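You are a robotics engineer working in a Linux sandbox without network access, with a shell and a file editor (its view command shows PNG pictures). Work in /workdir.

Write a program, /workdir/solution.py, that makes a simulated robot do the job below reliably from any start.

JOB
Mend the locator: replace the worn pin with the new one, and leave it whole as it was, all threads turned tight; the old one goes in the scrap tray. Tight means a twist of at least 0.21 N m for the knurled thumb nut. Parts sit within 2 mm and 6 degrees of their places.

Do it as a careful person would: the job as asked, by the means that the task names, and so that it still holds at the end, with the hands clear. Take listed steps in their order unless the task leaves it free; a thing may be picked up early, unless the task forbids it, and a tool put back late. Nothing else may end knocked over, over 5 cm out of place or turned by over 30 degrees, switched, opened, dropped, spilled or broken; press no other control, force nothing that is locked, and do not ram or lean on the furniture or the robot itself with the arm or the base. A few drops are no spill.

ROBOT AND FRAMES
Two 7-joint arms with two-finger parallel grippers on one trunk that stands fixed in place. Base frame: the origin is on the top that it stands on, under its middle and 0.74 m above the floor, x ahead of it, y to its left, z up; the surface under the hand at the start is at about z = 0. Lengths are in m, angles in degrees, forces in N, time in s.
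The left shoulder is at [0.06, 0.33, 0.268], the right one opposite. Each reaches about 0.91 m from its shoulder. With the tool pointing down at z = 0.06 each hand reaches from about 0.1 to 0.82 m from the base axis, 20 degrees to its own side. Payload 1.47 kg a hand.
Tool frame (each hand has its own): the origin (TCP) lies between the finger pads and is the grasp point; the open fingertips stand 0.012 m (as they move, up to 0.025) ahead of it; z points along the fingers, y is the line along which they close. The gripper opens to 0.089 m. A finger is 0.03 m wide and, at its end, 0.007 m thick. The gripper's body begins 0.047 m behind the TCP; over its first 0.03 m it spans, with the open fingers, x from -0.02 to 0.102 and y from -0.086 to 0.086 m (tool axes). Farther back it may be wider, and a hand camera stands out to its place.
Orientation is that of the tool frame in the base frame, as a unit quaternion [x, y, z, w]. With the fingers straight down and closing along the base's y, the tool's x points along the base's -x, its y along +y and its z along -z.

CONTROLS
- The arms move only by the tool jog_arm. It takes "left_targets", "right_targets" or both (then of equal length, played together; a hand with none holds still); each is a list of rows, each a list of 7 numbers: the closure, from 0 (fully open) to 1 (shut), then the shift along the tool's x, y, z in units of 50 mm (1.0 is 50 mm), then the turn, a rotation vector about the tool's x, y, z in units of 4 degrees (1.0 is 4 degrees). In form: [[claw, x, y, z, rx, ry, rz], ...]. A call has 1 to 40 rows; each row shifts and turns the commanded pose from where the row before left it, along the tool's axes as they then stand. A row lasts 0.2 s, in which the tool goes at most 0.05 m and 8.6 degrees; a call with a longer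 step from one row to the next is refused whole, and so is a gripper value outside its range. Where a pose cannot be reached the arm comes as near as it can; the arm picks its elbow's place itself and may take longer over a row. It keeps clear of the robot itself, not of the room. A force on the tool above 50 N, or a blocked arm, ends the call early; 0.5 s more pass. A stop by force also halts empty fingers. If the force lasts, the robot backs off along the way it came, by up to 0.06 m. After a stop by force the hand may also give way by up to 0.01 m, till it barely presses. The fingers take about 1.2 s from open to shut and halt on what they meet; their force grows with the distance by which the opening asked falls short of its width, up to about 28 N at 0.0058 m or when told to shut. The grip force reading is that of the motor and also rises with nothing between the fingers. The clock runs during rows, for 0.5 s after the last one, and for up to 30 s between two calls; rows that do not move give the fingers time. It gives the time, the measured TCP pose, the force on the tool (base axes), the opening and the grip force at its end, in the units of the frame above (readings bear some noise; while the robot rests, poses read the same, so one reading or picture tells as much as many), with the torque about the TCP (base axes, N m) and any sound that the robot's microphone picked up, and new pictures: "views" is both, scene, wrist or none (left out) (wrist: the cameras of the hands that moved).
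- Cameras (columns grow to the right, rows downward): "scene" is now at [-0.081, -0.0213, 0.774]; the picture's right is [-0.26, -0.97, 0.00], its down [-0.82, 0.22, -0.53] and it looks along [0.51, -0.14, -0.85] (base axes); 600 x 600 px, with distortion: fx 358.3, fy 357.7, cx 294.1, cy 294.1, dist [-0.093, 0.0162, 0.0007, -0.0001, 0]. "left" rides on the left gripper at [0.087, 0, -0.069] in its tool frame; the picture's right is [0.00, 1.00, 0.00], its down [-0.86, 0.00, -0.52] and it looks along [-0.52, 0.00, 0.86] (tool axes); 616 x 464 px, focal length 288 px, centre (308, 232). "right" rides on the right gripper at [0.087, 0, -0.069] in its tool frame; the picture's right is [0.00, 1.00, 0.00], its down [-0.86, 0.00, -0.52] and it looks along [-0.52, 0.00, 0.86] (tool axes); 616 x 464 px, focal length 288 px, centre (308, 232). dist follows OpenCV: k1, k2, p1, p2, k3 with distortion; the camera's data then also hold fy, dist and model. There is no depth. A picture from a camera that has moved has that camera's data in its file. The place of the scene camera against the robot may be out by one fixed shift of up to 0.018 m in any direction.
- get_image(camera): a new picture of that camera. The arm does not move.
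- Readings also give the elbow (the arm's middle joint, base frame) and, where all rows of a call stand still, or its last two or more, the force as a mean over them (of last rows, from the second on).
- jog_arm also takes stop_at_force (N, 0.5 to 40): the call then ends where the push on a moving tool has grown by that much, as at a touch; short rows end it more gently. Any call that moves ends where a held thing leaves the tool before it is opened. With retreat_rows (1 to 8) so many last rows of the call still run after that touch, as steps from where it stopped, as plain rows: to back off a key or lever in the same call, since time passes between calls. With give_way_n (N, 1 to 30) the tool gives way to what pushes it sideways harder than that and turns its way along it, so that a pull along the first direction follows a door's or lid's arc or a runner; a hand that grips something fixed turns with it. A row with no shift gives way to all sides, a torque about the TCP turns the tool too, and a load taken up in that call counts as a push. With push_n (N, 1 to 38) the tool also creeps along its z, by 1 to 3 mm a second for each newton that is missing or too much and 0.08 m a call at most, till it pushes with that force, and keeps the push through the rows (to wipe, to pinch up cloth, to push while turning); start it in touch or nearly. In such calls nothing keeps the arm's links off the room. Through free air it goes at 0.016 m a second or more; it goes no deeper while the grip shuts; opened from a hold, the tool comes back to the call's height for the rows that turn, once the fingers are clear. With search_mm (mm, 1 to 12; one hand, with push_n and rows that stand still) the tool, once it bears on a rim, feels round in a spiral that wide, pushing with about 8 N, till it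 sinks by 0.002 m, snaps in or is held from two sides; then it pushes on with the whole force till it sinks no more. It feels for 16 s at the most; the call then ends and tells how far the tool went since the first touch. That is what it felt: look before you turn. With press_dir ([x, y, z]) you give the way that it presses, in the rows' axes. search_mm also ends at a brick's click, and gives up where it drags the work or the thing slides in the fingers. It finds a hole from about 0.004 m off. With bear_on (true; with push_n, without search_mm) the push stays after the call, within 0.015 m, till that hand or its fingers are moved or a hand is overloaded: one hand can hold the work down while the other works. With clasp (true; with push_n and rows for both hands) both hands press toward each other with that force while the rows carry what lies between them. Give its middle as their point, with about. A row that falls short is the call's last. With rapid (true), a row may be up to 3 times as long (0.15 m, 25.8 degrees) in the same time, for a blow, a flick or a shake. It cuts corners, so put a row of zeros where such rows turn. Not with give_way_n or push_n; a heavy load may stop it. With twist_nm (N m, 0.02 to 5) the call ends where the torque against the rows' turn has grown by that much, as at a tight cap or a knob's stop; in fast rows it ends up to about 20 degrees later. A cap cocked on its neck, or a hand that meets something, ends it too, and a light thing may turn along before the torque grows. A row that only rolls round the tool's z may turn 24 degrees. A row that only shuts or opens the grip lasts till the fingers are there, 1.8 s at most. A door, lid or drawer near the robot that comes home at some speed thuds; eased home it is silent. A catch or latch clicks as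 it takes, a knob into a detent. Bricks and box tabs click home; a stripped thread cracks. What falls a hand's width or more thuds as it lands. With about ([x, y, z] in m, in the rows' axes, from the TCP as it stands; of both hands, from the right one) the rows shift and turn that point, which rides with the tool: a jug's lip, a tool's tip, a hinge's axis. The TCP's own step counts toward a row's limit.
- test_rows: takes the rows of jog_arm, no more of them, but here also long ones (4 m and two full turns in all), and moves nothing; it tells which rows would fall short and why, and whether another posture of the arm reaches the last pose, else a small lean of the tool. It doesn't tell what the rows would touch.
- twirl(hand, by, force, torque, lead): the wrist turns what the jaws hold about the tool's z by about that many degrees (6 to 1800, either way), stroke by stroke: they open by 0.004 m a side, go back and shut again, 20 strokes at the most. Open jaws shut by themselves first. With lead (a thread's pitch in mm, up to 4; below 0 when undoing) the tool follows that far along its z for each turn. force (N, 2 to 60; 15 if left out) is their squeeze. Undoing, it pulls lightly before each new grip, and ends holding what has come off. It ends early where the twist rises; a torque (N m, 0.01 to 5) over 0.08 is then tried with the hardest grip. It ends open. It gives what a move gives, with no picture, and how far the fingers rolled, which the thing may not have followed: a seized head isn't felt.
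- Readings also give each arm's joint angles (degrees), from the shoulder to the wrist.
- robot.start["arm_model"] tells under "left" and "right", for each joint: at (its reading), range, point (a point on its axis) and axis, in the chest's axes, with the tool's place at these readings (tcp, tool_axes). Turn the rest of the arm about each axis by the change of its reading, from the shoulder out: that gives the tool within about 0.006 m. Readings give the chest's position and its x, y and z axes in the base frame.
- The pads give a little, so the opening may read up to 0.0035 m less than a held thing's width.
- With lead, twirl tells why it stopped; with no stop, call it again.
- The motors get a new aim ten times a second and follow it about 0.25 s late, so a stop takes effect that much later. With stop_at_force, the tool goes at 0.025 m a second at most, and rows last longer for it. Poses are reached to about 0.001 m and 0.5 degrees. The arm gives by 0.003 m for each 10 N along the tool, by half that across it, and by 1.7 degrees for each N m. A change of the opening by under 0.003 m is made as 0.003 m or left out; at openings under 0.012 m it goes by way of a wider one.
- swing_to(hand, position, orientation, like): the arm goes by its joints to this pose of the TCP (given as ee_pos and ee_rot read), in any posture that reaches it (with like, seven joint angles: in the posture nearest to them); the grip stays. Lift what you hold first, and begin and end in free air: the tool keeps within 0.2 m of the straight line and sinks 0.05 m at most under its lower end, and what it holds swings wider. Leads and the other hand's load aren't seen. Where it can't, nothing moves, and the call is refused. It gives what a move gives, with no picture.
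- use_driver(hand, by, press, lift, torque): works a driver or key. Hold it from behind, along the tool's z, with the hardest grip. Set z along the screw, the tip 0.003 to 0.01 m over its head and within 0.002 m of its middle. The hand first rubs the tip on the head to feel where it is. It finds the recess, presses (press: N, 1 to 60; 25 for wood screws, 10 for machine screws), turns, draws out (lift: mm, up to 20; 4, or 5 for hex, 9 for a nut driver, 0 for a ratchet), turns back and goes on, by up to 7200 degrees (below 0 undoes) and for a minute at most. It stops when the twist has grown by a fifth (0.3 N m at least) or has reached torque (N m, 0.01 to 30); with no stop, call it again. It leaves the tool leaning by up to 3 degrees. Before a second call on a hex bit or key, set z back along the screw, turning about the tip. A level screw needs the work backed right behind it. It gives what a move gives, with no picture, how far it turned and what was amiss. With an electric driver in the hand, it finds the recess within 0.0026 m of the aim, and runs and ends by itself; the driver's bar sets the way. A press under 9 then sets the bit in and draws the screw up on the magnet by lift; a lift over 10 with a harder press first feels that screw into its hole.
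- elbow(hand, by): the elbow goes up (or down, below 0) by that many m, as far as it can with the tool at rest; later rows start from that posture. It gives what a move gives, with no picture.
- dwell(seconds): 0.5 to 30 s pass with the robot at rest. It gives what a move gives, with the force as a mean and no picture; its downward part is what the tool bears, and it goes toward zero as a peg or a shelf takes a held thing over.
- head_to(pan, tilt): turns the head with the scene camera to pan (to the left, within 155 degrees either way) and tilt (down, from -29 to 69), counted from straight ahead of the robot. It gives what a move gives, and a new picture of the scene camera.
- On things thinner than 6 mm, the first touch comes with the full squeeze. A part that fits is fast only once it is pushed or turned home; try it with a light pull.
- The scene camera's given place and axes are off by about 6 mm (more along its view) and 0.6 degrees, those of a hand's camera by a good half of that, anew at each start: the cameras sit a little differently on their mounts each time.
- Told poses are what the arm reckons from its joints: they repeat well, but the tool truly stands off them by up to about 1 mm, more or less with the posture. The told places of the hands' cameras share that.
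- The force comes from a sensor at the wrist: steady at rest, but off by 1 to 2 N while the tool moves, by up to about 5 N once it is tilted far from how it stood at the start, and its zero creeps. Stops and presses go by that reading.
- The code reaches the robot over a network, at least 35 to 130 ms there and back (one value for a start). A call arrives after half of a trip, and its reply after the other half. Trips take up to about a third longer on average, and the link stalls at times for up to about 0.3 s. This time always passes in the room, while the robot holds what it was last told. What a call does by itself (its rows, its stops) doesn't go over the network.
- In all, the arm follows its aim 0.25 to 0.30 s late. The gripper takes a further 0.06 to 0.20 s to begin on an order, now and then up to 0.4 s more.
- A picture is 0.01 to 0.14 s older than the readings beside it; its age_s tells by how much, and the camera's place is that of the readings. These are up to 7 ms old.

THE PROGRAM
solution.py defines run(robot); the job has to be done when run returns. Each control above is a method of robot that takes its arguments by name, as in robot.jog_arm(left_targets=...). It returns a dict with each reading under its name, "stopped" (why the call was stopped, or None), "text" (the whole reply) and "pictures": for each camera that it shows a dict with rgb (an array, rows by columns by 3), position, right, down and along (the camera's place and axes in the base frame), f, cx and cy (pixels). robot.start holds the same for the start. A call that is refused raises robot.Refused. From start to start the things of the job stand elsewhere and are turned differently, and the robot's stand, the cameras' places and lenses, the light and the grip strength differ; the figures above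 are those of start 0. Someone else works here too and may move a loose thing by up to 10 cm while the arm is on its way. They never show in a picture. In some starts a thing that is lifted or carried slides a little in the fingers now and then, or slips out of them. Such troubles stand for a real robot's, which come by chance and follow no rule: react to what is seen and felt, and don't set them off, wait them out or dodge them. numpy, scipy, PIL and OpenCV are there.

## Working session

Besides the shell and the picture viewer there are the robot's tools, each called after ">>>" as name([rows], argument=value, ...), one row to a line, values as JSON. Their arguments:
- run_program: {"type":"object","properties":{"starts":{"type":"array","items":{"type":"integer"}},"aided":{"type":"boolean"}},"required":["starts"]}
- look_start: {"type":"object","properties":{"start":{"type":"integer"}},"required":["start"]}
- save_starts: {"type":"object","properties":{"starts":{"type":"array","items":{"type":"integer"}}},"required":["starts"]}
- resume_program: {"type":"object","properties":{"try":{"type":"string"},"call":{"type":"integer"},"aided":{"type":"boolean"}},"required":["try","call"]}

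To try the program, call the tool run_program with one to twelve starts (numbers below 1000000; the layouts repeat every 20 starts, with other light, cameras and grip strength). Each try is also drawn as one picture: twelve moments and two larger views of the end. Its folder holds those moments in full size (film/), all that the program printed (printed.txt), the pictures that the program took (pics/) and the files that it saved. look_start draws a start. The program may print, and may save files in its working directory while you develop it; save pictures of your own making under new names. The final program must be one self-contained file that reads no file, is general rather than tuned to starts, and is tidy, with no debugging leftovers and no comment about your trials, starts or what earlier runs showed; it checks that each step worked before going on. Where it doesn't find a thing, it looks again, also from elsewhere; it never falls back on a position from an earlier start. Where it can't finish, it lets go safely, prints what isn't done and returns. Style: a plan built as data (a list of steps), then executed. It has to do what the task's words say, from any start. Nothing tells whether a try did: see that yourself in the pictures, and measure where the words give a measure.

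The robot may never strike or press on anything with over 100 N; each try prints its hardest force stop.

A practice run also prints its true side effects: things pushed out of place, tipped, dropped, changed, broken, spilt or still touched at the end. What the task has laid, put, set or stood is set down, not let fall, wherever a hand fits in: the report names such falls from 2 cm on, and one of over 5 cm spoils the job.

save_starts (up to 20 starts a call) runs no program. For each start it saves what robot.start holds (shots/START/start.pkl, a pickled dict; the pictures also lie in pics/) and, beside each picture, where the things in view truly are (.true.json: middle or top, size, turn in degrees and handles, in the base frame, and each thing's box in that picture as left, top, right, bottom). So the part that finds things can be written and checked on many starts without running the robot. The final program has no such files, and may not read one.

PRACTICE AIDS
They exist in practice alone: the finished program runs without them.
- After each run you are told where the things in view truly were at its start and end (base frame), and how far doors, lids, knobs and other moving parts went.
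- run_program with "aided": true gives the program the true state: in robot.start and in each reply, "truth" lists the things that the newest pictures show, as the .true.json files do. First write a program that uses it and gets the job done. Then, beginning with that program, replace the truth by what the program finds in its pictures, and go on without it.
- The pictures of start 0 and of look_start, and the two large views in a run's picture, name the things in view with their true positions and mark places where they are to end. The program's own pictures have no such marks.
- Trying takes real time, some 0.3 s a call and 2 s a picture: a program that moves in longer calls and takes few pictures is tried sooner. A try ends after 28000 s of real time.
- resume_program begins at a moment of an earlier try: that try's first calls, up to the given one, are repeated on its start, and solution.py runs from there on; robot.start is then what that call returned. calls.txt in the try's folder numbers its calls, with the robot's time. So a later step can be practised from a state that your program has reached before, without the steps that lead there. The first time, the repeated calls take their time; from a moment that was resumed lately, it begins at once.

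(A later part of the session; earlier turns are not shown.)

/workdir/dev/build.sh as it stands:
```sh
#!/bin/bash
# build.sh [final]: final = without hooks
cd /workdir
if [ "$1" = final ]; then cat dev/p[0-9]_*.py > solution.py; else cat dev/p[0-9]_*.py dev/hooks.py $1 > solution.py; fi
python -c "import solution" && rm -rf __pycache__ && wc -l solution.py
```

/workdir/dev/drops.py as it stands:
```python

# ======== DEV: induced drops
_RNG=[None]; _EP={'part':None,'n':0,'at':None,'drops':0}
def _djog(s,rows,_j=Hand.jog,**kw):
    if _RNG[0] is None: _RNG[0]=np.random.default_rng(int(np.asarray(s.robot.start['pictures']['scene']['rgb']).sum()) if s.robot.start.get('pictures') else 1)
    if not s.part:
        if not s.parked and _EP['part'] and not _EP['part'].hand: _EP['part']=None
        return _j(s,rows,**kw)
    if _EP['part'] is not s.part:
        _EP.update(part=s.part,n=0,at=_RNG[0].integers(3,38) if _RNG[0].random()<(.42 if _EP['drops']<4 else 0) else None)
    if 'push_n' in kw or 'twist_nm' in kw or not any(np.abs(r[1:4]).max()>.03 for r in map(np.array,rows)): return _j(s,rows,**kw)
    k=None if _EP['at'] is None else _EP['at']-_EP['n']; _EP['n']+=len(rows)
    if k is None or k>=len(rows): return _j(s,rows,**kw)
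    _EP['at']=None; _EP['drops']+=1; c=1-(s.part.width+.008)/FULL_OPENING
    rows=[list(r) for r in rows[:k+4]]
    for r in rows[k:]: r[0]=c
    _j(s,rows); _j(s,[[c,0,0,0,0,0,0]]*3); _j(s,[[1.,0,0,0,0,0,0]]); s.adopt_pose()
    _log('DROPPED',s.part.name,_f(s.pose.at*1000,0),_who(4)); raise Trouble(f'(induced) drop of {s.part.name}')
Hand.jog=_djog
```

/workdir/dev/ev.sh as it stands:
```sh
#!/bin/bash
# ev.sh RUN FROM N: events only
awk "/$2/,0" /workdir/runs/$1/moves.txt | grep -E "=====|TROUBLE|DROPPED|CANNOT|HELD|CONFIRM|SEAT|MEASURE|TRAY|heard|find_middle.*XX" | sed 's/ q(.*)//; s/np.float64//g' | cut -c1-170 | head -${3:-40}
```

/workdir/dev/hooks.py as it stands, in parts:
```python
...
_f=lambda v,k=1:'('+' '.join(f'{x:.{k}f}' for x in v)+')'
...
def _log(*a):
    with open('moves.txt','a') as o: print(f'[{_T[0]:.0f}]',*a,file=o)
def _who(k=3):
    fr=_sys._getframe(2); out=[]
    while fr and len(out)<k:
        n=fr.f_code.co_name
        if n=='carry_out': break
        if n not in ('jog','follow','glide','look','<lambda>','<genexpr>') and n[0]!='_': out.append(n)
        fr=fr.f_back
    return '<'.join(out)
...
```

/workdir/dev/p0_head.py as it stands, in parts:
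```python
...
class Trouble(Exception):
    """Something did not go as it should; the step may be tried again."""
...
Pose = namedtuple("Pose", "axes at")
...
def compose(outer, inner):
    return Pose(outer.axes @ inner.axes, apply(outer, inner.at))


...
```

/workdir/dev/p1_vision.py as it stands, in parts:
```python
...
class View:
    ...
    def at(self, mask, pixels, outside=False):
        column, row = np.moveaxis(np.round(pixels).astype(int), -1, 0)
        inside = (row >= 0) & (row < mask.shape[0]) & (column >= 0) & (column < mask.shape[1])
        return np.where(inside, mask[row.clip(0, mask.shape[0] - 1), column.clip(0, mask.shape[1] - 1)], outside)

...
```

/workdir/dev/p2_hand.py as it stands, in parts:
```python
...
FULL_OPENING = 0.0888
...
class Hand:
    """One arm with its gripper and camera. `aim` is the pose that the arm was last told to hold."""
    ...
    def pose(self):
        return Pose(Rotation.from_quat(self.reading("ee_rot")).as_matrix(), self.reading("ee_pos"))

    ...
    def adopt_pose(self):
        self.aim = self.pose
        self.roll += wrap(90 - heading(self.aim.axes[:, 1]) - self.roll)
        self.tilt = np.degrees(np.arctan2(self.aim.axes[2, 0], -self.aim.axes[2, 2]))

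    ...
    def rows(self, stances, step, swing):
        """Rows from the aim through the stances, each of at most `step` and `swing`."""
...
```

```bash
cd /workdir && cat > dev/drops2.py <<'EOF'

# ======== DEV: induced drops while lifting or hovering over the seat
_RNG=[None]; _EP={'part':None,'kind':None,'z':None,'drops':0}
def _djog(s,rows,_j=Hand.jog,**kw):
    if _RNG[0] is None: _RNG[0]=np.random.default_rng(int(np.asarray(s.robot.start['pictures']['scene']['rgb']).sum()) if s.robot.start.get('pictures') else 1)
    R=_RNG[0]
    if not s.part:
        if not s.parked and _EP['part'] and not _EP['part'].hand: _EP['part']=None
        return _j(s,rows,**kw)
    if _EP['part'] is not s.part:
        on=R.random()<(.45 if _EP['drops']<4 else 0)
        _EP.update(part=s.part,kind=on and ('lift' if R.random()<.6 else 'hover'),z=s.aim.at[2]+R.uniform(.012,.07))
    if not _EP['kind'] or 'push_n' in kw or 'twist_nm' in kw: return _j(s,rows,**kw)
    c=1-(s.part.width+.006)/FULL_OPENING; who=_who(4)
    if _EP['kind']=='lift':
        p=s.aim; k=None
        for i,r in enumerate(rows):
            p=compose(p,Pose(Rotation.from_rotvec(np.array(r[4:])*4,degrees=True).as_matrix(),np.array(r[1:4])*.05))
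            if p.at[2]>_EP['z']: k=i; break
        if k is None: return _j(s,rows,**kw)
        _j(s,rows[:k+1],**kw)
    else:
        if not ('settle<put_on' in who or 'settle<start_nut' in who): return _j(s,rows,**kw)
        if R.random()<.5: _j(s,rows,**kw)
    _EP['kind']=None; _EP['drops']+=1
    _j(s,[[c,0,0,0,0,0,0]]*4); _j(s,[[c,0,0,-.1,0,0,0]]*3); _j(s,[[1.,0,0,0,0,0,0]]); s.adopt_pose()
    _log('DROPPED',s.part.name,_f(s.pose.at*1000,0),_who(4)); raise Trouble(f'(induced) drop of {s.part.name}')
Hand.jog=_djog
EOF
dev/build.sh dev/drops.py
```

```text
1650 solution.py
```

>>> run_program(starts=[137,144,147,148,140], aided=true)

```text
start 137: the program ran to its end; ended at 1897 s after 1120 calls; force stops 0; side effects: none; picture: runs/028_start137/film.png
truly, at the start (base frame, m): new pin middle [0.34, 0.2, 0.053], turned -90.0 degrees; blue keeper plate middle [0.285, 0.0, 0.11], turned -90.0 degrees; black rest block middle [0.285, 0.0, 0.127], turned -90.0 degrees; knurled thumb nut middle [0.285, 0.042, 0.141], turned -90.0 degrees; knurled thumb nut middle [0.285, -0.042, 0.141], turned -90.0 degrees; worn pin middle [0.285, 0.0, 0.124], turned -90.0 degrees; loc scrap top [0.342, -0.211, 0.004], turned -90.0 degrees; leaflet middle [0.578, -0.036, 0.133], turned -100.0 degrees; scrap tray middle [0.342, -0.211, 0.018], turned -90.0 degrees
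truly, at the end (base frame, m): new pin middle [0.285, 0.0, 0.124], turned -135.0 degrees; blue keeper plate middle [0.285, 0.0, 0.11], turned -90.0 degrees; black rest block middle [0.285, 0.001, 0.127], turned -90.0 degrees; knurled thumb nut middle [0.334, -0.513, 0.009], turned 61.0 degrees; knurled thumb nut middle [0.497, -0.502, 0.013], turned -14.0 degrees; worn pin middle [0.53, -0.556, 0.013], turned 174.0 degrees; loc scrap top [0.527, -0.556, 0.004], turned -93.0 degrees; scrap tray middle [0.527, -0.556, 0.018], turned -93.0 degrees
screw on the first nut: (induced) drop of first nut
screw on the first nut: the first nut is not where it seemed to be
screw on the first nut: the first nut is not where it seemed to be
screw on the first nut: the first nut is not where it seemed to be
screw on the first nut: the first nut is not where it seemed to be
screw on the first nut: the first nut is not where it seemed to be
screw on the first nut: the first nut is not where it seemed to be
screw on the first nut: the first nut is not where it seemed to be
Not done: screw on the first nut; screw on the second nut; make sure that the first nut is still tight; make sure that the worn pin still lies in the tray; take the hands clear

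start 144: the program ran to its end; ended at 740 s after 476 calls; force stops 0; side effects: none; picture: runs/028_start144/film.png
truly, at the start (base frame, m): new pin middle [0.34, 0.2, 0.053], turned -90.0 degrees; blue keeper plate middle [0.285, 0.0, 0.11], turned -90.0 degrees; black rest block middle [0.285, 0.0, 0.127], turned -90.0 degrees; knurled thumb nut middle [0.285, 0.042, 0.141], turned -90.0 degrees; knurled thumb nut middle [0.285, -0.042, 0.141], turned -90.0 degrees; worn pin middle [0.285, 0.0, 0.124], turned -90.0 degrees; loc scrap top [0.444, -0.267, 0.004], turned -112.0 degrees; leaflet middle [0.499, 0.129, 0.133], turned -80.0 degrees; scrap tray middle [0.444, -0.267, 0.018], turned -112.0 degrees
truly, at the end (base frame, m): new pin middle [0.285, 0.0, 0.124], turned -167.0 degrees; blue keeper plate middle [0.285, -0.001, 0.11], turned -90.0 degrees; black rest block middle [0.285, 0.0, 0.127], turned -90.0 degrees; knurled thumb nut middle [0.285, 0.042, 0.148], turned 93.0 degrees; knurled thumb nut middle [0.285, -0.042, 0.141], turned 29.0 degrees; worn pin middle [0.436, -0.272, 0.013], turned -6.0 degrees; loc scrap top [0.444, -0.266, 0.004], turned -112.0 degrees; leaflet middle [0.499, 0.129, 0.133], turned -80.0 degrees; scrap tray middle [0.444, -0.266, 0.018], turned -112.0 degrees
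take off the first nut: (induced) drop of first nut
take off the second nut: (induced) drop of second nut
lay the worn pin in the scrap tray: (induced) drop of worn pin
fit the new pin: (induced) drop of new pin
screw on the second nut: row 1 steps farther than a row can; nothing moved
screw on the second nut: row 1 steps farther than a row can; nothing moved
screw on the second nut: row 1 steps farther than a row can; nothing moved
screw on the second nut: row 1 steps farther than a row can; nothing moved
screw on the second nut: row 1 steps farther than a row can; nothing moved
screw on the second nut: row 1 steps farther than a row can; nothing moved
screw on the second nut: row 1 steps farther than a row can; nothing moved
screw on the second nut: row 1 steps farther than a row can; nothing moved
let go safely: row 1 steps farther than a row can; nothing moved
let go safely: row 1 steps farther than a row can; nothing moved
let go safely: row 1 steps farther than a row can; nothing moved
let go safely: row 1 steps farther than a row can; nothing moved
let go safely: row 1 steps farther than a row can; nothing moved
let go safely: row 1 steps farther than a row can; nothing moved
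let go safely: row 1 steps farther than a row can; nothing moved
let go safely: row 1 steps farther than a row can; nothing moved
Not done: screw on the second nut; make sure that the first nut is still tight; make sure that the worn pin still lies in the tray; take the hands clear

start 147: the program ran to its end; ended at 1626 s after 1001 calls; force stops 0; side effects: loc scrap is still touched; picture: runs/028_start147/film.png
truly, at the start (base frame, m): new pin middle [0.34, 0.15, 0.053], turned -90.0 degrees; blue keeper plate middle [0.285, -0.05, 0.11], turned -90.0 degrees; black rest block middle [0.285, -0.05, 0.127], turned -90.0 degrees; knurled thumb nut middle [0.285, -0.008, 0.141], turned -90.0 degrees; knurled thumb nut middle [0.285, -0.092, 0.141], turned -90.0 degrees; worn pin middle [0.285, -0.05, 0.124], turned -90.0 degrees; loc scrap top [0.293, -0.265, 0.004], turned -99.0 degrees; scrap tray middle [0.293, -0.265, 0.018], turned -99.0 degrees; leaflet middle [0.623, 0.033, 0.133], turned -88.0 degrees
truly, at the end (base frame, m): new pin middle [0.285, -0.05, 0.124], turned -150.0 degrees; blue keeper plate middle [0.286, -0.049, 0.11], turned -90.0 degrees; black rest block middle [0.285, -0.05, 0.127], turned -90.0 degrees; knurled thumb nut middle [0.285, -0.008, 0.141], turned 19.0 degrees; knurled thumb nut middle [0.285, -0.092, 0.141], turned 47.0 degrees; worn pin middle [0.199, -0.33, 0.013], turned -40.0 degrees; loc scrap top [0.199, -0.334, 0.004], turned -98.0 degrees; scrap tray middle [0.199, -0.334, 0.018], turned -98.0 degrees
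take off the first nut: (induced) drop of first nut
take off the first nut: the first nut is not where it seemed to be
take off the first nut: the first nut is not where it seemed to be
take off the first nut: the left arm fell short of its aim
take off the first nut: the left arm fell short of its aim
take off the first nut: the left arm fell short of its aim
take off the rest block: (induced) drop of rest block
take off the keeper plate: (induced) drop of keeper plate
fit the new pin: (induced) drop of new pin
fit the keeper plate: the right hand lost what it held
screw on the first nut: the first nut did not sit properly in the fingers
The locator is mended.

start 148: the program ran to its end; ended at 1490 s after 894 calls; force stops 0; side effects: loc keeper was dropped, not set down; loc rest was dropped, not set down; picture: runs/028_start148/film.png
truly, at the start (base frame, m): new pin middle [0.29, 0.15, 0.053], turned -90.0 degrees; blue keeper plate middle [0.235, -0.05, 0.11], turned -90.0 degrees; black rest block middle [0.235, -0.05, 0.127], turned -90.0 degrees; knurled thumb nut middle [0.235, -0.008, 0.141], turned -90.0 degrees; knurled thumb nut middle [0.235, -0.092, 0.141], turned -90.0 degrees; worn pin middle [0.235, -0.05, 0.124], turned -90.0 degrees; loc scrap top [0.325, -0.33, 0.004], turned -76.0 degrees; leaflet middle [0.547, -0.151, 0.133], turned -98.0 degrees; scrap tray middle [0.325, -0.33, 0.018], turned -76.0 degrees
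truly, at the end (base frame, m): new pin middle [0.235, -0.05, 0.124], turned -135.0 degrees; blue keeper plate middle [0.235, -0.05, 0.11], turned -90.0 degrees; black rest block middle [0.235, -0.05, 0.127], turned -90.0 degrees; knurled thumb nut middle [0.235, -0.008, 0.141], turned 18.0 degrees; knurled thumb nut middle [0.235, -0.092, 0.141], turned -13.0 degrees; worn pin middle [0.229, -0.388, 0.013], turned 180.0 degrees; loc scrap top [0.228, -0.386, 0.004], turned -84.0 degrees; scrap tray middle [0.228, -0.386, 0.018], turned -84.0 degrees
take off the rest block: (induced) drop of rest block
take off the rest block: (induced) drop of rest block
take off the rest block: the rest block is not where it seemed to be
take off the rest block: the rest block is not where it seemed to be
take off the keeper plate: (induced) drop of keeper plate
fit the rest block: (induced) drop of rest block
The locator is mended.

start 140: the program ran to its end; ended at 988 s after 620 calls; force stops 0; side effects: none; picture: runs/028_start140/film.png
truly, at the start (base frame, m): new pin middle [0.34, 0.15, 0.053], turned -90.0 degrees; blue keeper plate middle [0.285, -0.05, 0.11], turned -90.0 degrees; black rest block middle [0.285, -0.05, 0.127], turned -90.0 degrees; knurled thumb nut middle [0.285, -0.008, 0.141], turned -90.0 degrees; knurled thumb nut middle [0.285, -0.092, 0.141], turned -90.0 degrees; worn pin middle [0.285, -0.05, 0.124], turned -90.0 degrees; loc scrap top [0.408, -0.337, 0.004], turned -126.0 degrees; scrap tray middle [0.408, -0.337, 0.018], turned -126.0 degrees; leaflet middle [0.543, 0.077, 0.133], turned -91.0 degrees
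truly, at the end (base frame, m): new pin middle [0.285, -0.05, 0.124], turned -137.0 degrees; blue keeper plate middle [0.285, -0.05, 0.11], turned -90.0 degrees; black rest block middle [0.285, -0.05, 0.127], turned -90.0 degrees; knurled thumb nut middle [0.285, -0.008, 0.141], turned -112.0 degrees; knurled thumb nut middle [0.285, -0.092, 0.141], turned -13.0 degrees; worn pin middle [0.41, -0.34, 0.013], turned 139.0 degrees; loc scrap top [0.407, -0.337, 0.004], turned -126.0 degrees; scrap tray middle [0.407, -0.337, 0.018], turned -126.0 degrees
take off the second nut: (induced) drop of second nut
take off the second nut: (induced) drop of second nut
take off the rest block: (induced) drop of rest block
fit the keeper plate: (induced) drop of keeper plate
The locator is mended.
```

```bash
cd /workdir && dev/ev.sh 028_start137 "DROPPED" 60; grep -c "drag" runs/028_start137/moves.txt; grep "drag<" runs/028_start137/moves.txt | sed 's/ q(.*)//' | head -8; echo; tail -32 runs/028_start144/moves.txt | cut -c1-200
```

```text
[568] DROPPED first nut (300 -107 185) travel<start_nut<screw_on
[568] TROUBLE (induced) drop of first nut
[592] TRAY True 0.66 (341.9 -206.9 -0.0) yaw90.2 up(0.00 0.00 1.00)
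[592] MEASURE first nut (306.9 -153.7 11.3) (0 4 22 35) 0.47 (313.7 -163.9 17.9) yaw-165.7 up(-0.25 0.97 -0.00) ERR(0.5 -2.1 4.9) yaw29.3 ttilt0
[608] MEASURE first nut (202.9 69.4 14.0) (0 14) None
[620] TRAY False 0.48 (341.9 -206.9 -0.0) yaw90.2 up(0.00 0.00 1.00)
[620] TRAY True 0.84 (341.7 -207.4 -0.0) yaw90.2 up(0.00 0.00 1.00)
[620] MEASURE first nut (299.8 -107.2 0.0) (0 35) 0.37 (319.1 -162.0 14.0) yaw39.8 up(-0.64 0.77 0.00) ERR(2.4 -2.1 1.0) yaw54.8 ttilt0
[634] MEASURE first nut (284.9 0.2 104.0) (0 30 116 132 138 142) None
[670] MEASURE first nut (168.4 161.7 14.0) (0) None
[682] MEASURE first nut (320.2 6.3 14.0) (0 14 30 132 138) 0.23 (279.9 -10.9 152.0) yaw145.9 up(0.56 0.83 -0.00) ERR(-26.1 149.5 139.0) yaw-19.1 ttilt0
[722] MEASURE first nut (169.2 -20.1 14.0) (0) None
[736] MEASURE first nut (164.7 -169.0 14.0) (0) None
[747] TRAY True 0.67 (340.4 -210.4 -0.0) yaw90.4 up(0.00 0.00 1.00)
[747] MEASURE first nut (341.7 -207.4 -0.0) (0 4 22 23 26) 0.53 (304.6 -147.1 10.1) yaw-53.3 up(0.51 -0.52 0.68) ERR(-1.8 1.2 3.2) yaw-38.3 ttilt0
[784] TRAY True 0.57 (344.2 -226.9 -0.0) yaw90.6 up(0.00 0.00 1.00)
[784] MEASURE first nut (310.2 -171.7 11.3) (0 4 22 26 35) 0.62 (306.8 -168.9 10.1) yaw-40.5 up(0.61 -0.41 0.68) ERR(-1.8 1.4 3.3) yaw-25.5 ttilt0
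[825] TRAY True 0.62 (346.0 -245.9 -0.0) yaw90.7 up(0.00 0.00 1.00)
[825] MEASURE first nut (311.0 -190.9 11.3) (0 4 23 26 35) 0.54 (327.0 -196.7 18.0) yaw-105.4 up(-0.96 0.27 -0.00) ERR(2.3 -0.3 5.0) yaw89.6 ttilt0
[861] TRAY True 0.56 (332.8 -257.4 -0.0) yaw91.2 up(0.00 0.00 1.00)
[861] MEASURE first nut (303.3 -204.8 10.5) (0 4 23 35) 0.64 (293.8 -205.1 11.8) yaw-3.2 up(0.56 0.05 0.82) ERR(-2.1 0.4 6.2) yaw10.8 ttilt0
[874] TROUBLE the first nut is not where it seemed to be
[899] TRAY True 0.59 (333.5 -277.7 -0.0) yaw91.0 up(0.00 0.00 1.00)
[899] MEASURE first nut (305.2 -225.9 10.5) (0 4 23 35) 0.71 (303.7 -218.7 12.1) yaw-113.3 up(-0.17 -0.57 0.81) ERR(0.2 1.2 6.4) yaw80.7 ttilt0
[935] TRAY True 0.56 (335.2 -297.5 0.0) yaw91.3 up(0.00 0.00 1.00)
[935] MEASURE first nut (299.8 -243.6 11.3) (0 4 35) 0.65 (307.8 -238.8 10.1) yaw-121.7 up(-0.36 -0.64 0.68) ERR(0.5 1.4 3.3) yaw72.3 ttilt0
[970] TRAY True 0.58 (337.0 -318.9 -0.0) yaw91.5 up(0.00 0.00 1.00)
[970] MEASURE first nut (308.2 -267.5 10.5) (0 4 35) 0.68 (306.8 -260.5 11.7) yaw-112.1 up(-0.16 -0.54 0.82) ERR(0.3 1.6 6.2) yaw81.9 ttilt0
[1004] TRAY True 0.62 (353.9 -320.2 -0.0) yaw90.7 up(0.00 0.00 1.00)
[1004] MEASURE first nut (319.1 -265.6 11.3) (0 4 23 35) 0.70 (329.0 -263.9 10.1) yaw-146.2 up(-0.55 -0.48 0.68) ERR(1.0 0.9 3.3) yaw47.8 ttilt0
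[1018] TROUBLE the first nut is not where it seemed to be
[1042] TRAY True 0.57 (354.6 -340.8 -0.0) yaw90.8 up(0.00 0.00 1.00)
[1042] MEASURE first nut (325.0 -287.0 11.3) (0 4 35) 0.65 (314.7 -289.5 10.1) yaw2.3 up(0.73 0.00 0.68) ERR(-2.7 0.5 3.3) yaw16.3 ttilt0
[1078] TRAY True 0.53 (371.9 -343.6 -0.0) yaw90.7 up(0.00 0.00 1.00)
[1078] MEASURE first nut (345.3 -291.8 10.5) (0 4 35) 0.71 (345.8 -284.6 10.1) yaw-116.0 up(-0.39 -0.62 0.68) ERR(0.3 1.8 3.3) yaw78.0 ttilt0
[1090] CANNOT left (0.341 -0.292 0.270 -4.318 0.000) can_get_to<views_round<likely_places
[1090] CANNOT left (0.341 -0.292 0.270 -144.318 0.000) can_get_to<views_round<likely_places
[1120] TRAY True 0.81 (390.2 -346.2 -0.0) yaw88.8 up(0.00 0.00 1.00)
[1120] MEASURE first nut (363.6 -290.0 11.3) (0 4 35) 0.46 (357.9 -301.4 17.9) yaw-17.1 up(0.29 0.96 -0.00) ERR(-0.5 -1.8 4.9) yaw-1.1 ttilt0
[1142] MEASURE first nut (196.9 223.1 14.0) (0) None
[1153] MEASURE first nut (284.9 0.2 104.0) (0 30 116 132 138 142) None
[1183] CANNOT right (0.220 0.176 0.134 97.554 0.000) can_get_to<views_round<examine
[1183] CANNOT right (0.220 0.176 0.134 212.554 0.000) can_get_to<views_round<examine
[1207] MEASURE first nut (163.2 175.8 14.0) (0) None
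[1219] MEASURE first nut (319.7 6.5 14.0) (0 14 30 132 138) 0.22 (293.0 8.2 152.0) yaw-21.1 up(-0.36 -0.93 0.00) ERR(-71.2 290.8 139.0) yaw-5.1 ttilt0
[1258] MEASURE first nut (165.3 -161.5 14.0) (0) None
[1275] TRAY True 0.81 (392.2 -346.9 -0.0) yaw88.7 up(0.00 0.00 1.00)
[1275] MEASURE first nut (390.2 -346.2 -0.0) (0 4) 0.54 (364.0 -284.2 13.5) yaw-104.1 up(-0.26 -0.56 0.79) ERR(0.6 1.8 7.6) yaw-88.1 ttilt0
[1309] TRAY True 0.74 (411.1 -346.1 -0.0) yaw88.2 up(0.00 0.00 1.00)
[1309] MEASURE first nut (384.5 -289.5 11.3) (0 4 35) 0.61 (376.0 -284.4 10.1) yaw-53.8 up(0.50 -0.53 0.68) ERR(-1.5 0.8 3.2) yaw-37.8 ttilt0
[1324] TROUBLE the first nut is not where it seemed to be
[1345] TRAY True 0.73 (413.2 -362.3 -0.0) yaw88.3 up(0.00 0.00 1.00)
[1345] MEASURE first nut (381.0 -304.5 11.3) (0 4 35) 0.63 (378.4 -300.8 10.1) yaw-53.5 up(0.49 -0.54 0.68) ERR(-1.2 1.3 3.3) yaw-38.5 ttilt0
[1380] TRAY True 0.69 (414.7 -380.4 -0.0) yaw88.3 up(0.00 0.00 1.00)
[1380] MEASURE first nut (386.0 -325.0 11.3) (0 4 35) 0.64 (381.6 -333.0 10.1) yaw53.3 up(0.32 0.66 0.68) ERR(-0.6 -2.1 3.2) yaw68.3 ttilt0
[1420] TRAY True 0.74 (415.6 -397.1 -0.0) yaw88.5 up(0.00 0.00 1.00)
[1420] MEASURE first nut (383.2 -343.3 11.3) (0 4 35) 0.62 (393.4 -338.2 10.1) yaw-162.1 up(-0.65 -0.34 0.68) ERR(2.5 0.8 3.2) yaw32.9 ttilt0
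[1454] TRAY True 0.74 (417.3 -414.1 -0.0) yaw88.4 up(0.00 0.00 1.00)
[1454] MEASURE first nut (383.5 -358.3 11.3) (0 4 35) 0.63 (381.2 -353.5 10.1) yaw-50.6 up(0.53 -0.51 0.68) ERR(-1.0 1.0 3.3) yaw-35.6 ttilt0
[1470] TROUBLE the first nut is not where it seemed to be
56
[763] drag<draw_out<approach l (311.9 -176.0 50.1) r-90.4 t25.4 F(0.8 4.0 10.7) T-0.02 w0.0  
[765] drag<draw_out<approach l (309.7 -173.8 84.1) r-90.4 t25.2 F(0.5 0.3 -0.5) T-0.03 w0.0  
[801] drag<draw_out<approach l (314.8 -194.5 46.3) r-0.3 t-0.1 F(-0.3 4.4 10.4) T0.03 w0.0  
[802] drag<draw_out<approach l (313.1 -193.8 79.6) r-0.3 t-0.1 F(0.2 0.3 -0.4) T0.01 w0.0  
[837] drag<draw_out<approach l (306.9 -207.7 50.2) r30.1 t-25.5 F(2.7 1.7 8.6) T-0.02 w0.0  
[838] drag<draw_out<approach l (302.5 -206.3 82.5) r30.1 t-25.0 F(0.1 0.9 -1.2) T-0.05 w0.0  
[873] drag<draw_out<approach l (300.3 -225.7 46.3) r-29.9 t-0.0 F(-0.2 3.7 9.5) T0.02 w0.0  
[874] drag<draw_out<approach l (299.9 -224.4 79.8) r-29.9 t0.2 F(0.0 0.3 -0.5) T0.00 w0.0  

[720] HELD second nut 1.00 d(-0.0 0.0 -0.0) hold(0.2 0.0 15.3) lean-0.1 ERR(-0.2 0.4 0.0) yaw-53.8 ttilt0
[722] feel<take<fetch l (219.9 -105.3 71.7) r-45.2 t-0.1 F(-0.3 0.6 -1.2) T0.01 w27.6 q(65 13 5 129 -2 38 -63)  
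[722] VIEW 64 check_grip<take<fetch
[722] HELD second nut 1.00 d(-0.0 0.0 0.0) hold(0.2 0.0 15.3) lean-0.2 ERR(-0.2 0.6 0.4) yaw-53.8 ttilt0
[726] travel<start_nut<screw_on l (284.8 41.9 211.9) r11.9 t-0.2 F(0.0 0.6 -1.0) T-0.01 w27.6 q(62 -19 -9 139 -4 60 -137)  
[726] VIEW 65 check_grip<insist_on_grip<start_nut
[726] HELD second nut 0.91 d(-0.0 0.0 -0.0) hold(0.1 0.0 15.3) lean-0.2 ERR(-0.3 -0.0 -0.4) yaw-53.9 ttilt0
[727] settle<start_nut<screw_on l (285.3 41.9 178.4) r11.9 t-0.2 F(-0.3 0.7 -0.8) T0.01 w27.6 q(61 -17 -9 143 -3 54 -137)  
[728] settle<start_nut<screw_on l (285.3 41.8 172.1) r11.9 t-0.1 F(-0.2 0.6 -0.9) T0.00 w27.6 q(61 -16 -9 143 -3 53 -137)  
[729] feel<start_nut<screw_on l (285.3 42.0 166.8) r11.9 t-0.2 F(-0.4 0.6 -0.4) T0.01 w27.6 q(61 -16 -9 144 -3 52 -137) stopped in row 4 (left hand): th 
[730] start_nut<screw_on l (285.3 42.0 166.8) r11.9 t-0.2 F(-1.2 1.6 2.2) T0.00 w27.6 q(61 -16 -9 144 -3 52 -137)  
[733] twist<start_nut<screw_on l (284.9 42.8 166.9) r109.0 t0.6 F(3.6 8.5 6.8) T0.01 w25.6 q(165 -115 -53 135 -84 134 -175)  
[734] comes_off<start_nut<screw_on l (284.9 42.8 166.9) r109.0 t0.8 F(5.5 8.4 -2.2) T0.03 w25.6 q(164 -114 -53 135 -83 133 -176)  
[735] open_to<start_nut<screw_on l (284.7 42.6 166.6) r109.0 t0.9 F(-0.5 0.6 -0.5) T0.00 w34.8 q(164 -114 -54 135 -83 133 -176)  
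[738] twist<grip_nut<run_down l (284.1 41.7 169.6) r-171.2 t0.3 F(-0.2 0.6 -0.4) T0.01 w34.8 q(137 -63 -69 138 -57 83 89)  
[739] settle<grip_nut<run_down l (284.1 41.7 169.5) r-171.2 t0.3 F(-0.4 0.7 -0.3) T0.01 w34.8 q(137 -63 -69 138 -57 83 89)  
[739] settle<grip_nut<run_down l (284.1 41.7 169.5) r-171.2 t0.3 F(-0.4 0.7 -0.3) T0.01 w34.8 q(137 -63 -69 138 -57 83 89)  
[739] feel<recover l (284.1 41.7 169.5) r-171.2 t0.3 F(-0.4 0.7 -0.3) T0.01 w34.8 q(137 -63 -69 138 -57 83 89)  
[739] feel<recover l (284.1 41.7 169.5) r-171.2 t0.3 F(-0.4 0.7 -0.3) T0.01 w34.8 q(137 -63 -69 138 -57 83 89)  
[739] feel<recover l (284.1 41.7 169.5) r-171.2 t0.3 F(-0.4 0.7 -0.3) T0.01 w34.8 q(137 -63 -69 138 -57 83 89)  
[739] feel<recover l (284.1 41.7 169.5) r-171.2 t0.3 F(-0.4 0.7 -0.3) T0.01 w34.8 q(137 -63 -69 138 -57 83 89)  
[739] feel<recover l (284.1 41.7 169.5) r-171.2 t0.3 F(-0.4 0.7 -0.3) T0.01 w34.8 q(137 -63 -69 138 -57 83 89)  
[739] feel<recover l (284.1 41.7 169.5) r-171.2 t0.3 F(-0.4 0.7 -0.3) T0.01 w34.8 q(137 -63 -69 138 -57 83 89)  
[739] feel<recover l (284.1 41.7 169.5) r-171.2 t0.3 F(-0.4 0.7 -0.3) T0.01 w34.8 q(137 -63 -69 138 -57 83 89)  
[739] feel<recover<give_up l (284.1 41.7 169.5) r-171.2 t0.3 F(-0.4 0.7 -0.3) T0.01 w34.8 q(137 -63 -69 138 -57 83 89)  
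[739] feel<recover l (284.1 41.7 169.5) r-171.2 t0.3 F(-0.4 0.7 -0.3) T0.01 w34.8 q(137 -63 -69 138 -57 83 89)  
[739] feel<recover l (284.1 41.7 169.5) r-171.2 t0.3 F(-0.4 0.7 -0.3) T0.01 w34.8 q(137 -63 -69 138 -57 83 89)  
[739] feel<recover l (284.1 41.7 169.5) r-171.2 t0.3 F(-0.4 0.7 -0.3) T0.01 w34.8 q(137 -63 -69 138 -57 83 89)  
[739] feel<recover l (284.1 41.7 169.5) r-171.2 t0.3 F(-0.4 0.7 -0.3) T0.01 w34.8 q(137 -63 -69 138 -57 83 89)  
[739] feel<recover l (284.1 41.7 169.5) r-171.2 t0.3 F(-0.4 0.7 -0.3) T0.01 w34.8 q(137 -63 -69 138 -57 83 89)  
[739] feel<recover l (284.1 41.7 169.5) r-171.2 t0.3 F(-0.4 0.7 -0.3) T0.01 w34.8 q(137 -63 -69 138 -57 83 89)  
[739] feel<recover l (284.1 41.7 169.5) r-171.2 t0.3 F(-0.4 0.7 -0.3) T0.01 w34.8 q(137 -63 -69 138 -57 83 89)  
```

```bash
cd /workdir && grep -n -B6 -A2 "drag<" runs/028_start137/moves.txt | head -12 | cut -c1-170; awk '$0 ~ /7[56][0-9]\.[0-9]/' runs/028_start137/calls.txt | cut -c1-150 | head -20; dev/ev.sh 028_start147 "DROPPED" 45 | grep -v "CANNOT"; dev/ev.sh 028_start148 "DROPPED" 45 | grep -v "CANNOT"
```

```text
482-[747] VIEW 95 views_round<examine<search
483-[747] TRAY True 0.67 (340.4 -210.4 -0.0) yaw90.4 up(0.00 0.00 1.00)
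484-[747] MEASURE first nut (341.7 -207.4 -0.0) (0 4 22 23 26) 0.53 (304.6 -147.1 10.1) yaw-53.3 up(0.51 -0.52 0.68) ERR(-1.8 1.2 3.2) yaw-38.3 ttilt0
485-[754] open_to<draw_out<approach l (343.1 -207.4 120.1) r136.9 t-0.4 F(0.1 0.2 -0.2) T0.01 w0.0 q(58 33 5 90 -3 58 107)  
486-[759] travel<draw_out<approach l (310.2 -155.4 79.8) r-90.3 t25.1 F(0.3 0.2 -0.5) T0.00 w0.0 q(13 26 45 130 -16 11 -22)  
487-[761] feel<draw_out<approach l (309.9 -155.6 51.0) r-90.5 t24.9 F(0.6 -0.7 -0.1) T-0.02 w0.0 q(19 29 39 130 -19 7 -21) stopped in row 10 (left hand): t 
488:[763] drag<draw_out<approach l (311.9 -176.0 50.1) r-90.4 t25.4 F(0.8 4.0 10.7) T-0.02 w0.0 q(23 31 36 126 -20 7 -19)  
489:[765] drag<draw_out<approach l (309.7 -173.8 84.1) r-90.4 t25.2 F(0.5 0.3 -0.5) T-0.03 w0.0 q(18 27 42 127 -16 12 -21)  
490-[768] travel<views_round<likely_places l (311.4 -155.2 270.0) r-147.4 t-0.3 F(0.0 0.2 -0.4) T0.01 w0.0 q(34 16 33 92 -9 74 36)  
491-[768] VIEW 96 views_round<likely_places<search
--
498-[784] travel<views_round<examine l (310.7 -173.1 131.5) r138.2 t-0.1 F(0.1 0.1 -0.4) T0.00 w0.0 q(55 24 10 102 -5 54 108)  
473 752.1 s test_rows
474 754.1 s jog_arm
475 758.7 s jog_arm
476 761.2 s jog_arm
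477 763.4 s jog_arm
478 764.8 s jog_arm
479 764.9 s test_rows
480 767.9 s jog_arm
481 767.9 s get_image
482 768.1 s test_rows
1035 1750.3 s jog_arm
1036 1751.1 s jog_arm
1037 1751.2 s test_rows
1038 1753.8 s jog_arm
1039 1753.8 s get_image
1040 1754.0 s test_rows
1041 1759.0 s jog_arm
1042 1759.0 s get_image
1043 1759.3 s test_rows
1044 1761.1 s jog_arm
[208] DROPPED first nut (344 -260 120) travel<set_down<take_off
[208] TROUBLE (induced) drop of first nut
[232] TRAY True 0.77 (292.8 -263.5 -0.0) yaw80.6 up(0.00 0.00 1.00)
[232] MEASURE first nut (330.2 -211.8 11.3) (0 4 35) 0.47 (333.6 -227.6 17.9) yaw5.3 up(-0.09 1.00 0.00) ERR(0.7 -2.7 4.9) yaw-76.7 ttilt0
[248] MEASURE first nut (198.8 187.4 14.0) (0) None
[265] TRAY True 0.91 (292.6 -265.0 -0.0) yaw80.8 up(0.00 0.00 1.00)
[265] MEASURE first nut (344.5 -259.7 0.0) (0 4 35) 0.60 (333.2 -225.1 10.1) yaw111.6 up(-0.11 0.72 0.68) ERR(0.2 -2.6 3.2) yaw29.6 ttilt0
[299] TRAY True 0.85 (280.0 -263.8 -0.0) yaw80.8 up(0.00 0.00 1.00)
[299] MEASURE first nut (312.3 -212.1 11.3) (0 4 35) 0.60 (316.2 -224.1 10.1) yaw102.0 up(-0.02 0.73 0.68) ERR(-0.0 -2.5 3.2) yaw20.0 ttilt0
[333] TRAY True 0.86 (268.7 -271.5 -0.0) yaw80.8 up(0.00 0.00 1.00)
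[333] MEASURE first nut (305.4 -221.7 11.3) (0 4 35) 0.44 (298.7 -232.7 18.0) yaw151.0 up(0.48 0.87 0.00) ERR(-2.0 -1.8 5.0) yaw69.0 ttilt0
[349] MEASURE first nut (208.2 149.3 14.0) (0) None
[361] MEASURE first nut (285.0 -50.0 104.0) (0 30 116 132 138 142) None
[395] MEASURE first nut (307.2 184.8 14.0) (0 28) 0.24 (348.8 156.8 42.0) yaw-57.9 up(-0.85 -0.53 0.00) ERR(56.2 160.0 -99.0) yaw32.1 ttilt0
[433] MEASURE first nut (306.0 111.3 14.0) (0 28) 0.23 (330.1 143.5 42.0) yaw113.7 up(0.92 0.40 0.00) ERR(53.3 155.1 -99.0) yaw23.7 ttilt0
[446] MEASURE first nut (360.1 111.8 14.0) (0 28 33) 0.24 (339.0 157.5 42.0) yaw8.0 up(0.14 -0.99 0.00) ERR(55.3 156.6 -99.0) yaw-82.0 ttilt0
[461] TRAY True 0.69 (269.4 -272.8 -0.0) yaw80.8 up(0.00 0.00 1.00)
[461] MEASURE first nut (268.7 -271.5 -0.0) (0 4) 0.77 (298.7 -218.2 10.1) yaw-40.7 up(0.61 -0.41 0.68) ERR(-0.9 1.1 3.3) yaw57.3 ttilt0
[502] TRAY True 0.87 (255.2 -285.1 -0.0) yaw81.1 up(0.00 0.00 1.00)
[502] MEASURE first nut (292.1 -232.2 11.3) (0 4 35) 0.59 (284.1 -234.6 11.7) yaw-12.3 up(0.57 -0.11 0.81) ERR(-0.8 -0.5 6.1) yaw84.7 ttilt0
[514] TROUBLE the first nut is not where it seemed to be
[548] TRAY True 0.86 (239.2 -286.6 -0.0) yaw81.3 up(0.00 0.00 1.00)
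[548] MEASURE first nut (270.3 -236.9 11.3) (0 4 35) 0.61 (280.6 -234.9 11.4) yaw-153.4 up(-0.53 -0.18 0.83) ERR(1.8 0.5 5.8) yaw-56.4 ttilt0
[582] TRAY True 0.77 (226.8 -299.8 -0.0) yaw81.3 up(0.00 0.00 1.00)
[582] MEASURE first nut (258.0 -250.1 11.3) (0 4 35) 0.74 (255.1 -244.1 10.1) yaw-32.8 up(0.55 -0.48 0.68) ERR(-1.0 1.5 3.2) yaw64.2 ttilt0
[619] TRAY True 0.75 (213.2 -311.9 -0.0) yaw81.3 up(0.00 0.00 1.00)
[619] MEASURE first nut (250.8 -262.3 10.5) (0 4 35) 0.73 (239.9 -259.6 10.1) yaw-31.3 up(0.69 -0.24 0.68) ERR(-0.9 0.2 3.2) yaw65.7 ttilt0
[652] TRAY True 0.73 (198.7 -325.4 -0.0) yaw81.4 up(0.00 0.00 1.00)
[652] MEASURE first nut (228.9 -273.3 11.3) (0 4 35) 0.80 (226.1 -269.8 10.1) yaw-16.7 up(0.65 -0.34 0.68) ERR(-1.0 1.2 3.2) yaw80.3 ttilt0
[665] TROUBLE the first nut is not where it seemed to be
[686] TRAY True 0.65 (185.3 -336.9 -0.0) yaw81.1 up(0.00 0.00 1.00)
[686] MEASURE first nut (223.1 -287.1 10.5) (0 4 35) 0.76 (211.8 -285.9 10.1) yaw-17.5 up(0.73 -0.06 0.68) ERR(-0.7 -0.4 3.2) yaw79.5 ttilt0
[720] TRAY True 0.65 (182.3 -343.0 -0.0) yaw81.1 up(0.00 0.00 1.00)
[720] MEASURE first nut (202.5 -295.2 11.3) (0 4 35) 0.74 (203.1 -298.7 4.0) yaw1.2 up(-0.00 -0.00 1.00) ERR(1.1 0.3 0.0) yaw-81.8 ttilt0
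[735] TROUBLE the left arm fell short of its aim
[741] TROUBLE the left arm fell short of its aim
[764] TROUBLE the left arm fell short of its aim
[801] TRAY True 0.84 (181.7 -343.1 -0.0) yaw81.4 up(0.00 0.00 1.00)
[801] MEASURE first nut (188.9 -310.9 10.5) (0 4) 0.70 (178.2 -313.7 10.1) yaw16.3 up(0.68 0.28 0.68) ERR(-2.7 -1.2 3.3) yaw-66.7 ttilt0
[377] DROPPED rest block (388 -380 257) travel<set_down<take_off
[377] TROUBLE (induced) drop of rest block
[403] TRAY True 0.64 (331.0 -337.6 -0.0) yaw100.3 up(0.00 0.00 1.00)
[403] MEASURE rest block (350.3 -322.4 17.4) (0 4) 0.94 (349.2 -323.6 4.0) yaw88.7 up(-0.00 0.00 1.00) ERR(-0.8 0.4 0.0) yaw-0.3 ttilt0
[408] CONFIRM rest block True ov0.78 sh0.81 d(-0.0 0.7 0.0) (349.2 -323.0 4.0) yaw88.8 up(-0.00 0.00 1.00) ERR(-0.8 1.0 0.0) yaw-0.2 ttilt0
[431] DROPPED rest block (348 -355 112) feel<take<take_off
[431] TROUBLE (induced) drop of rest block
[463] TRAY True 0.64 (330.1 -336.1 -0.0) yaw100.6 up(0.00 0.00 1.00)
[463] MEASURE rest block (350.5 -325.3 17.4) (0 4) 0.86 (350.8 -326.1 4.0) yaw95.3 up(0.00 0.00 1.00) ERR(-0.2 -0.1 0.0) yaw-0.7 ttilt0
[508] TRAY True 0.59 (318.3 -345.7 -0.0) yaw98.2 up(0.00 0.00 1.00)
[508] MEASURE rest block (341.6 -335.5 4.6) (0 4) 0.95 (339.9 -335.3 4.0) yaw93.6 up(0.00 -0.00 1.00) ERR(-1.1 -0.3 0.0) yaw-0.4 ttilt0
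[545] TRAY True 0.70 (307.8 -354.2 -0.0) yaw97.7 up(0.00 0.00 1.00)
[545] MEASURE rest block (329.5 -347.8 17.4) (0 4) 0.92 (328.6 -345.7 4.0) yaw92.3 up(-0.00 0.00 1.00) ERR(-0.4 0.3 0.0) yaw-0.7 ttilt0
[579] TRAY True 0.68 (296.1 -363.1 -0.0) yaw96.0 up(0.00 0.00 1.00)
[579] MEASURE rest block (318.8 -355.2 4.6) (0 4) 0.94 (317.6 -355.3 4.0) yaw90.6 up(0.00 -0.00 1.00) ERR(-0.4 -0.3 0.0) yaw-0.4 ttilt0
[590] TROUBLE the rest block is not where it seemed to be
[615] TRAY True 0.65 (285.1 -363.5 -0.0) yaw97.4 up(0.00 0.00 1.00)
[615] MEASURE rest block (306.5 -354.7 17.4) (0 4) 0.86 (305.7 -355.1 4.0) yaw92.1 up(0.00 -0.00 1.00) ERR(-0.3 -0.1 0.0) yaw0.1 ttilt0
[650] TRAY True 0.67 (272.1 -373.7 -0.0) yaw95.7 up(0.00 0.00 1.00)
[650] MEASURE rest block (294.9 -367.0 17.4) (0 4) 0.92 (293.3 -365.9 4.0) yaw90.4 up(-0.00 0.00 1.00) ERR(-0.7 0.1 0.0) yaw-0.6 ttilt0
[684] TRAY True 0.69 (261.2 -374.2 -0.0) yaw97.1 up(0.00 0.00 1.00)
[684] MEASURE rest block (283.2 -367.1 17.4) (0 4) 0.85 (282.1 -366.1 4.0) yaw91.6 up(0.00 -0.00 1.00) ERR(-0.9 -0.1 0.0) yaw-0.4 ttilt0
[718] TRAY False 0.49 (261.2 -374.2 -0.0) yaw97.1 up(0.00 0.00 1.00)
[718] TRAY True 0.61 (248.5 -384.3 -0.0) yaw95.1 up(0.00 0.00 1.00)
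[718] MEASURE rest block (270.9 -378.0 17.4) (0 4) 0.96 (269.8 -376.9 4.0) yaw89.9 up(0.00 -0.00 1.00) ERR(-0.2 0.1 0.0) yaw-0.1 ttilt0
[729] TROUBLE the rest block is not where it seemed to be
[754] TRAY True 0.53 (234.2 -386.4 -0.0) yaw93.7 up(0.00 0.00 1.00)
[754] MEASURE rest block (257.8 -379.2 17.4) (0 4 35) 0.92 (258.2 -379.0 4.0) yaw88.5 up(0.00 0.00 1.00) ERR(-0.8 -0.0 0.0) yaw-0.5 ttilt0
[789] TRAY True 0.57 (222.3 -388.5 -0.0) yaw91.4 up(0.00 0.00 1.00)
[789] MEASURE rest block (246.5 -381.4 17.4) (0 4) 0.96 (247.1 -382.0 4.0) yaw86.0 up(0.00 0.00 1.00) ERR(0.1 0.0 0.0) yaw0.0 ttilt0
[825] TRAY True 0.63 (218.0 -389.1 -0.0) yaw90.8 up(0.00 0.00 1.00)
[825] MEASURE rest block (237.2 -383.8 17.4) (0 4) 0.94 (237.5 -385.5 4.0) yaw82.4 up(-0.00 -0.00 1.00) ERR(-0.5 -0.5 0.0) yaw-0.6 ttilt0
[830] CONFIRM rest block True ov0.78 sh0.99 d(0.0 0.7 0.0) (237.6 -384.7 4.0) yaw82.6 up(-0.00 -0.00 1.00) ERR(-0.4 0.3 0.0) yaw-0.4 ttilt0
[840] HELD rest block 0.96 d(0.1 0.0 -0.9) hold(26.6 0.0 28.6) lean15.0 ERR(-0.1 -0.2 0.8) yaw-0.2 ttilt0
[843] HELD rest block 0.93 d(-0.1 0.0 -0.0) hold(26.5 0.0 28.6) lean14.8 ERR(-0.1 0.6 0.8) yaw-0.3 ttilt0
[848] CONFIRM rest block True ov0.79 sh0.89 d(0.1 -0.4 0.0) (128.4 -643.3 0.0) yaw37.7 up(-0.00 0.00 1.00) ERR(0.4 0.7 0.0) yaw-0.3 ttilt0
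[848] ===== take off the keeper plate calls 484
[868] HELD keeper plate 0.99 d(-0.1 0.0 -0.0) hold(-0.5 0.0 19.0) lean-0.3 ERR(-0.2 -0.8 -0.5) yaw-0.4 ttilt0
[873] DROPPED keeper plate (263 -181 182) travel<set_down<take_off
[873] TROUBLE (induced) drop of keeper plate
[898] MEASURE keeper plate (266.1 -221.6 6.0) (0) 0.96 (266.4 -222.1 0.0) yaw41.3 up(-0.00 0.00 1.00) ERR(-0.6 -0.1 0.0) yaw-0.7 ttilt180
[898] ===== lay the worn pin in the scrap tray calls 516
[912] HELD worn pin 0.59 d(-0.2 0.0 -0.3) hold(-0.1 0.0 12.7) lean-30.0 ERR(-0.3 -0.5 0.6) yaw-0.2 ttilt1
[918] TRAY True 0.79 (219.3 -390.5 -0.0) yaw91.0 up(0.00 0.00 1.00)
[918] HELD worn pin 0.76 d(-0.9 0.0 1.0) hold(-0.9 0.0 13.7) lean-29.9 ERR(-0.1 -0.5 -1.1) yaw-0.5 ttilt70
```

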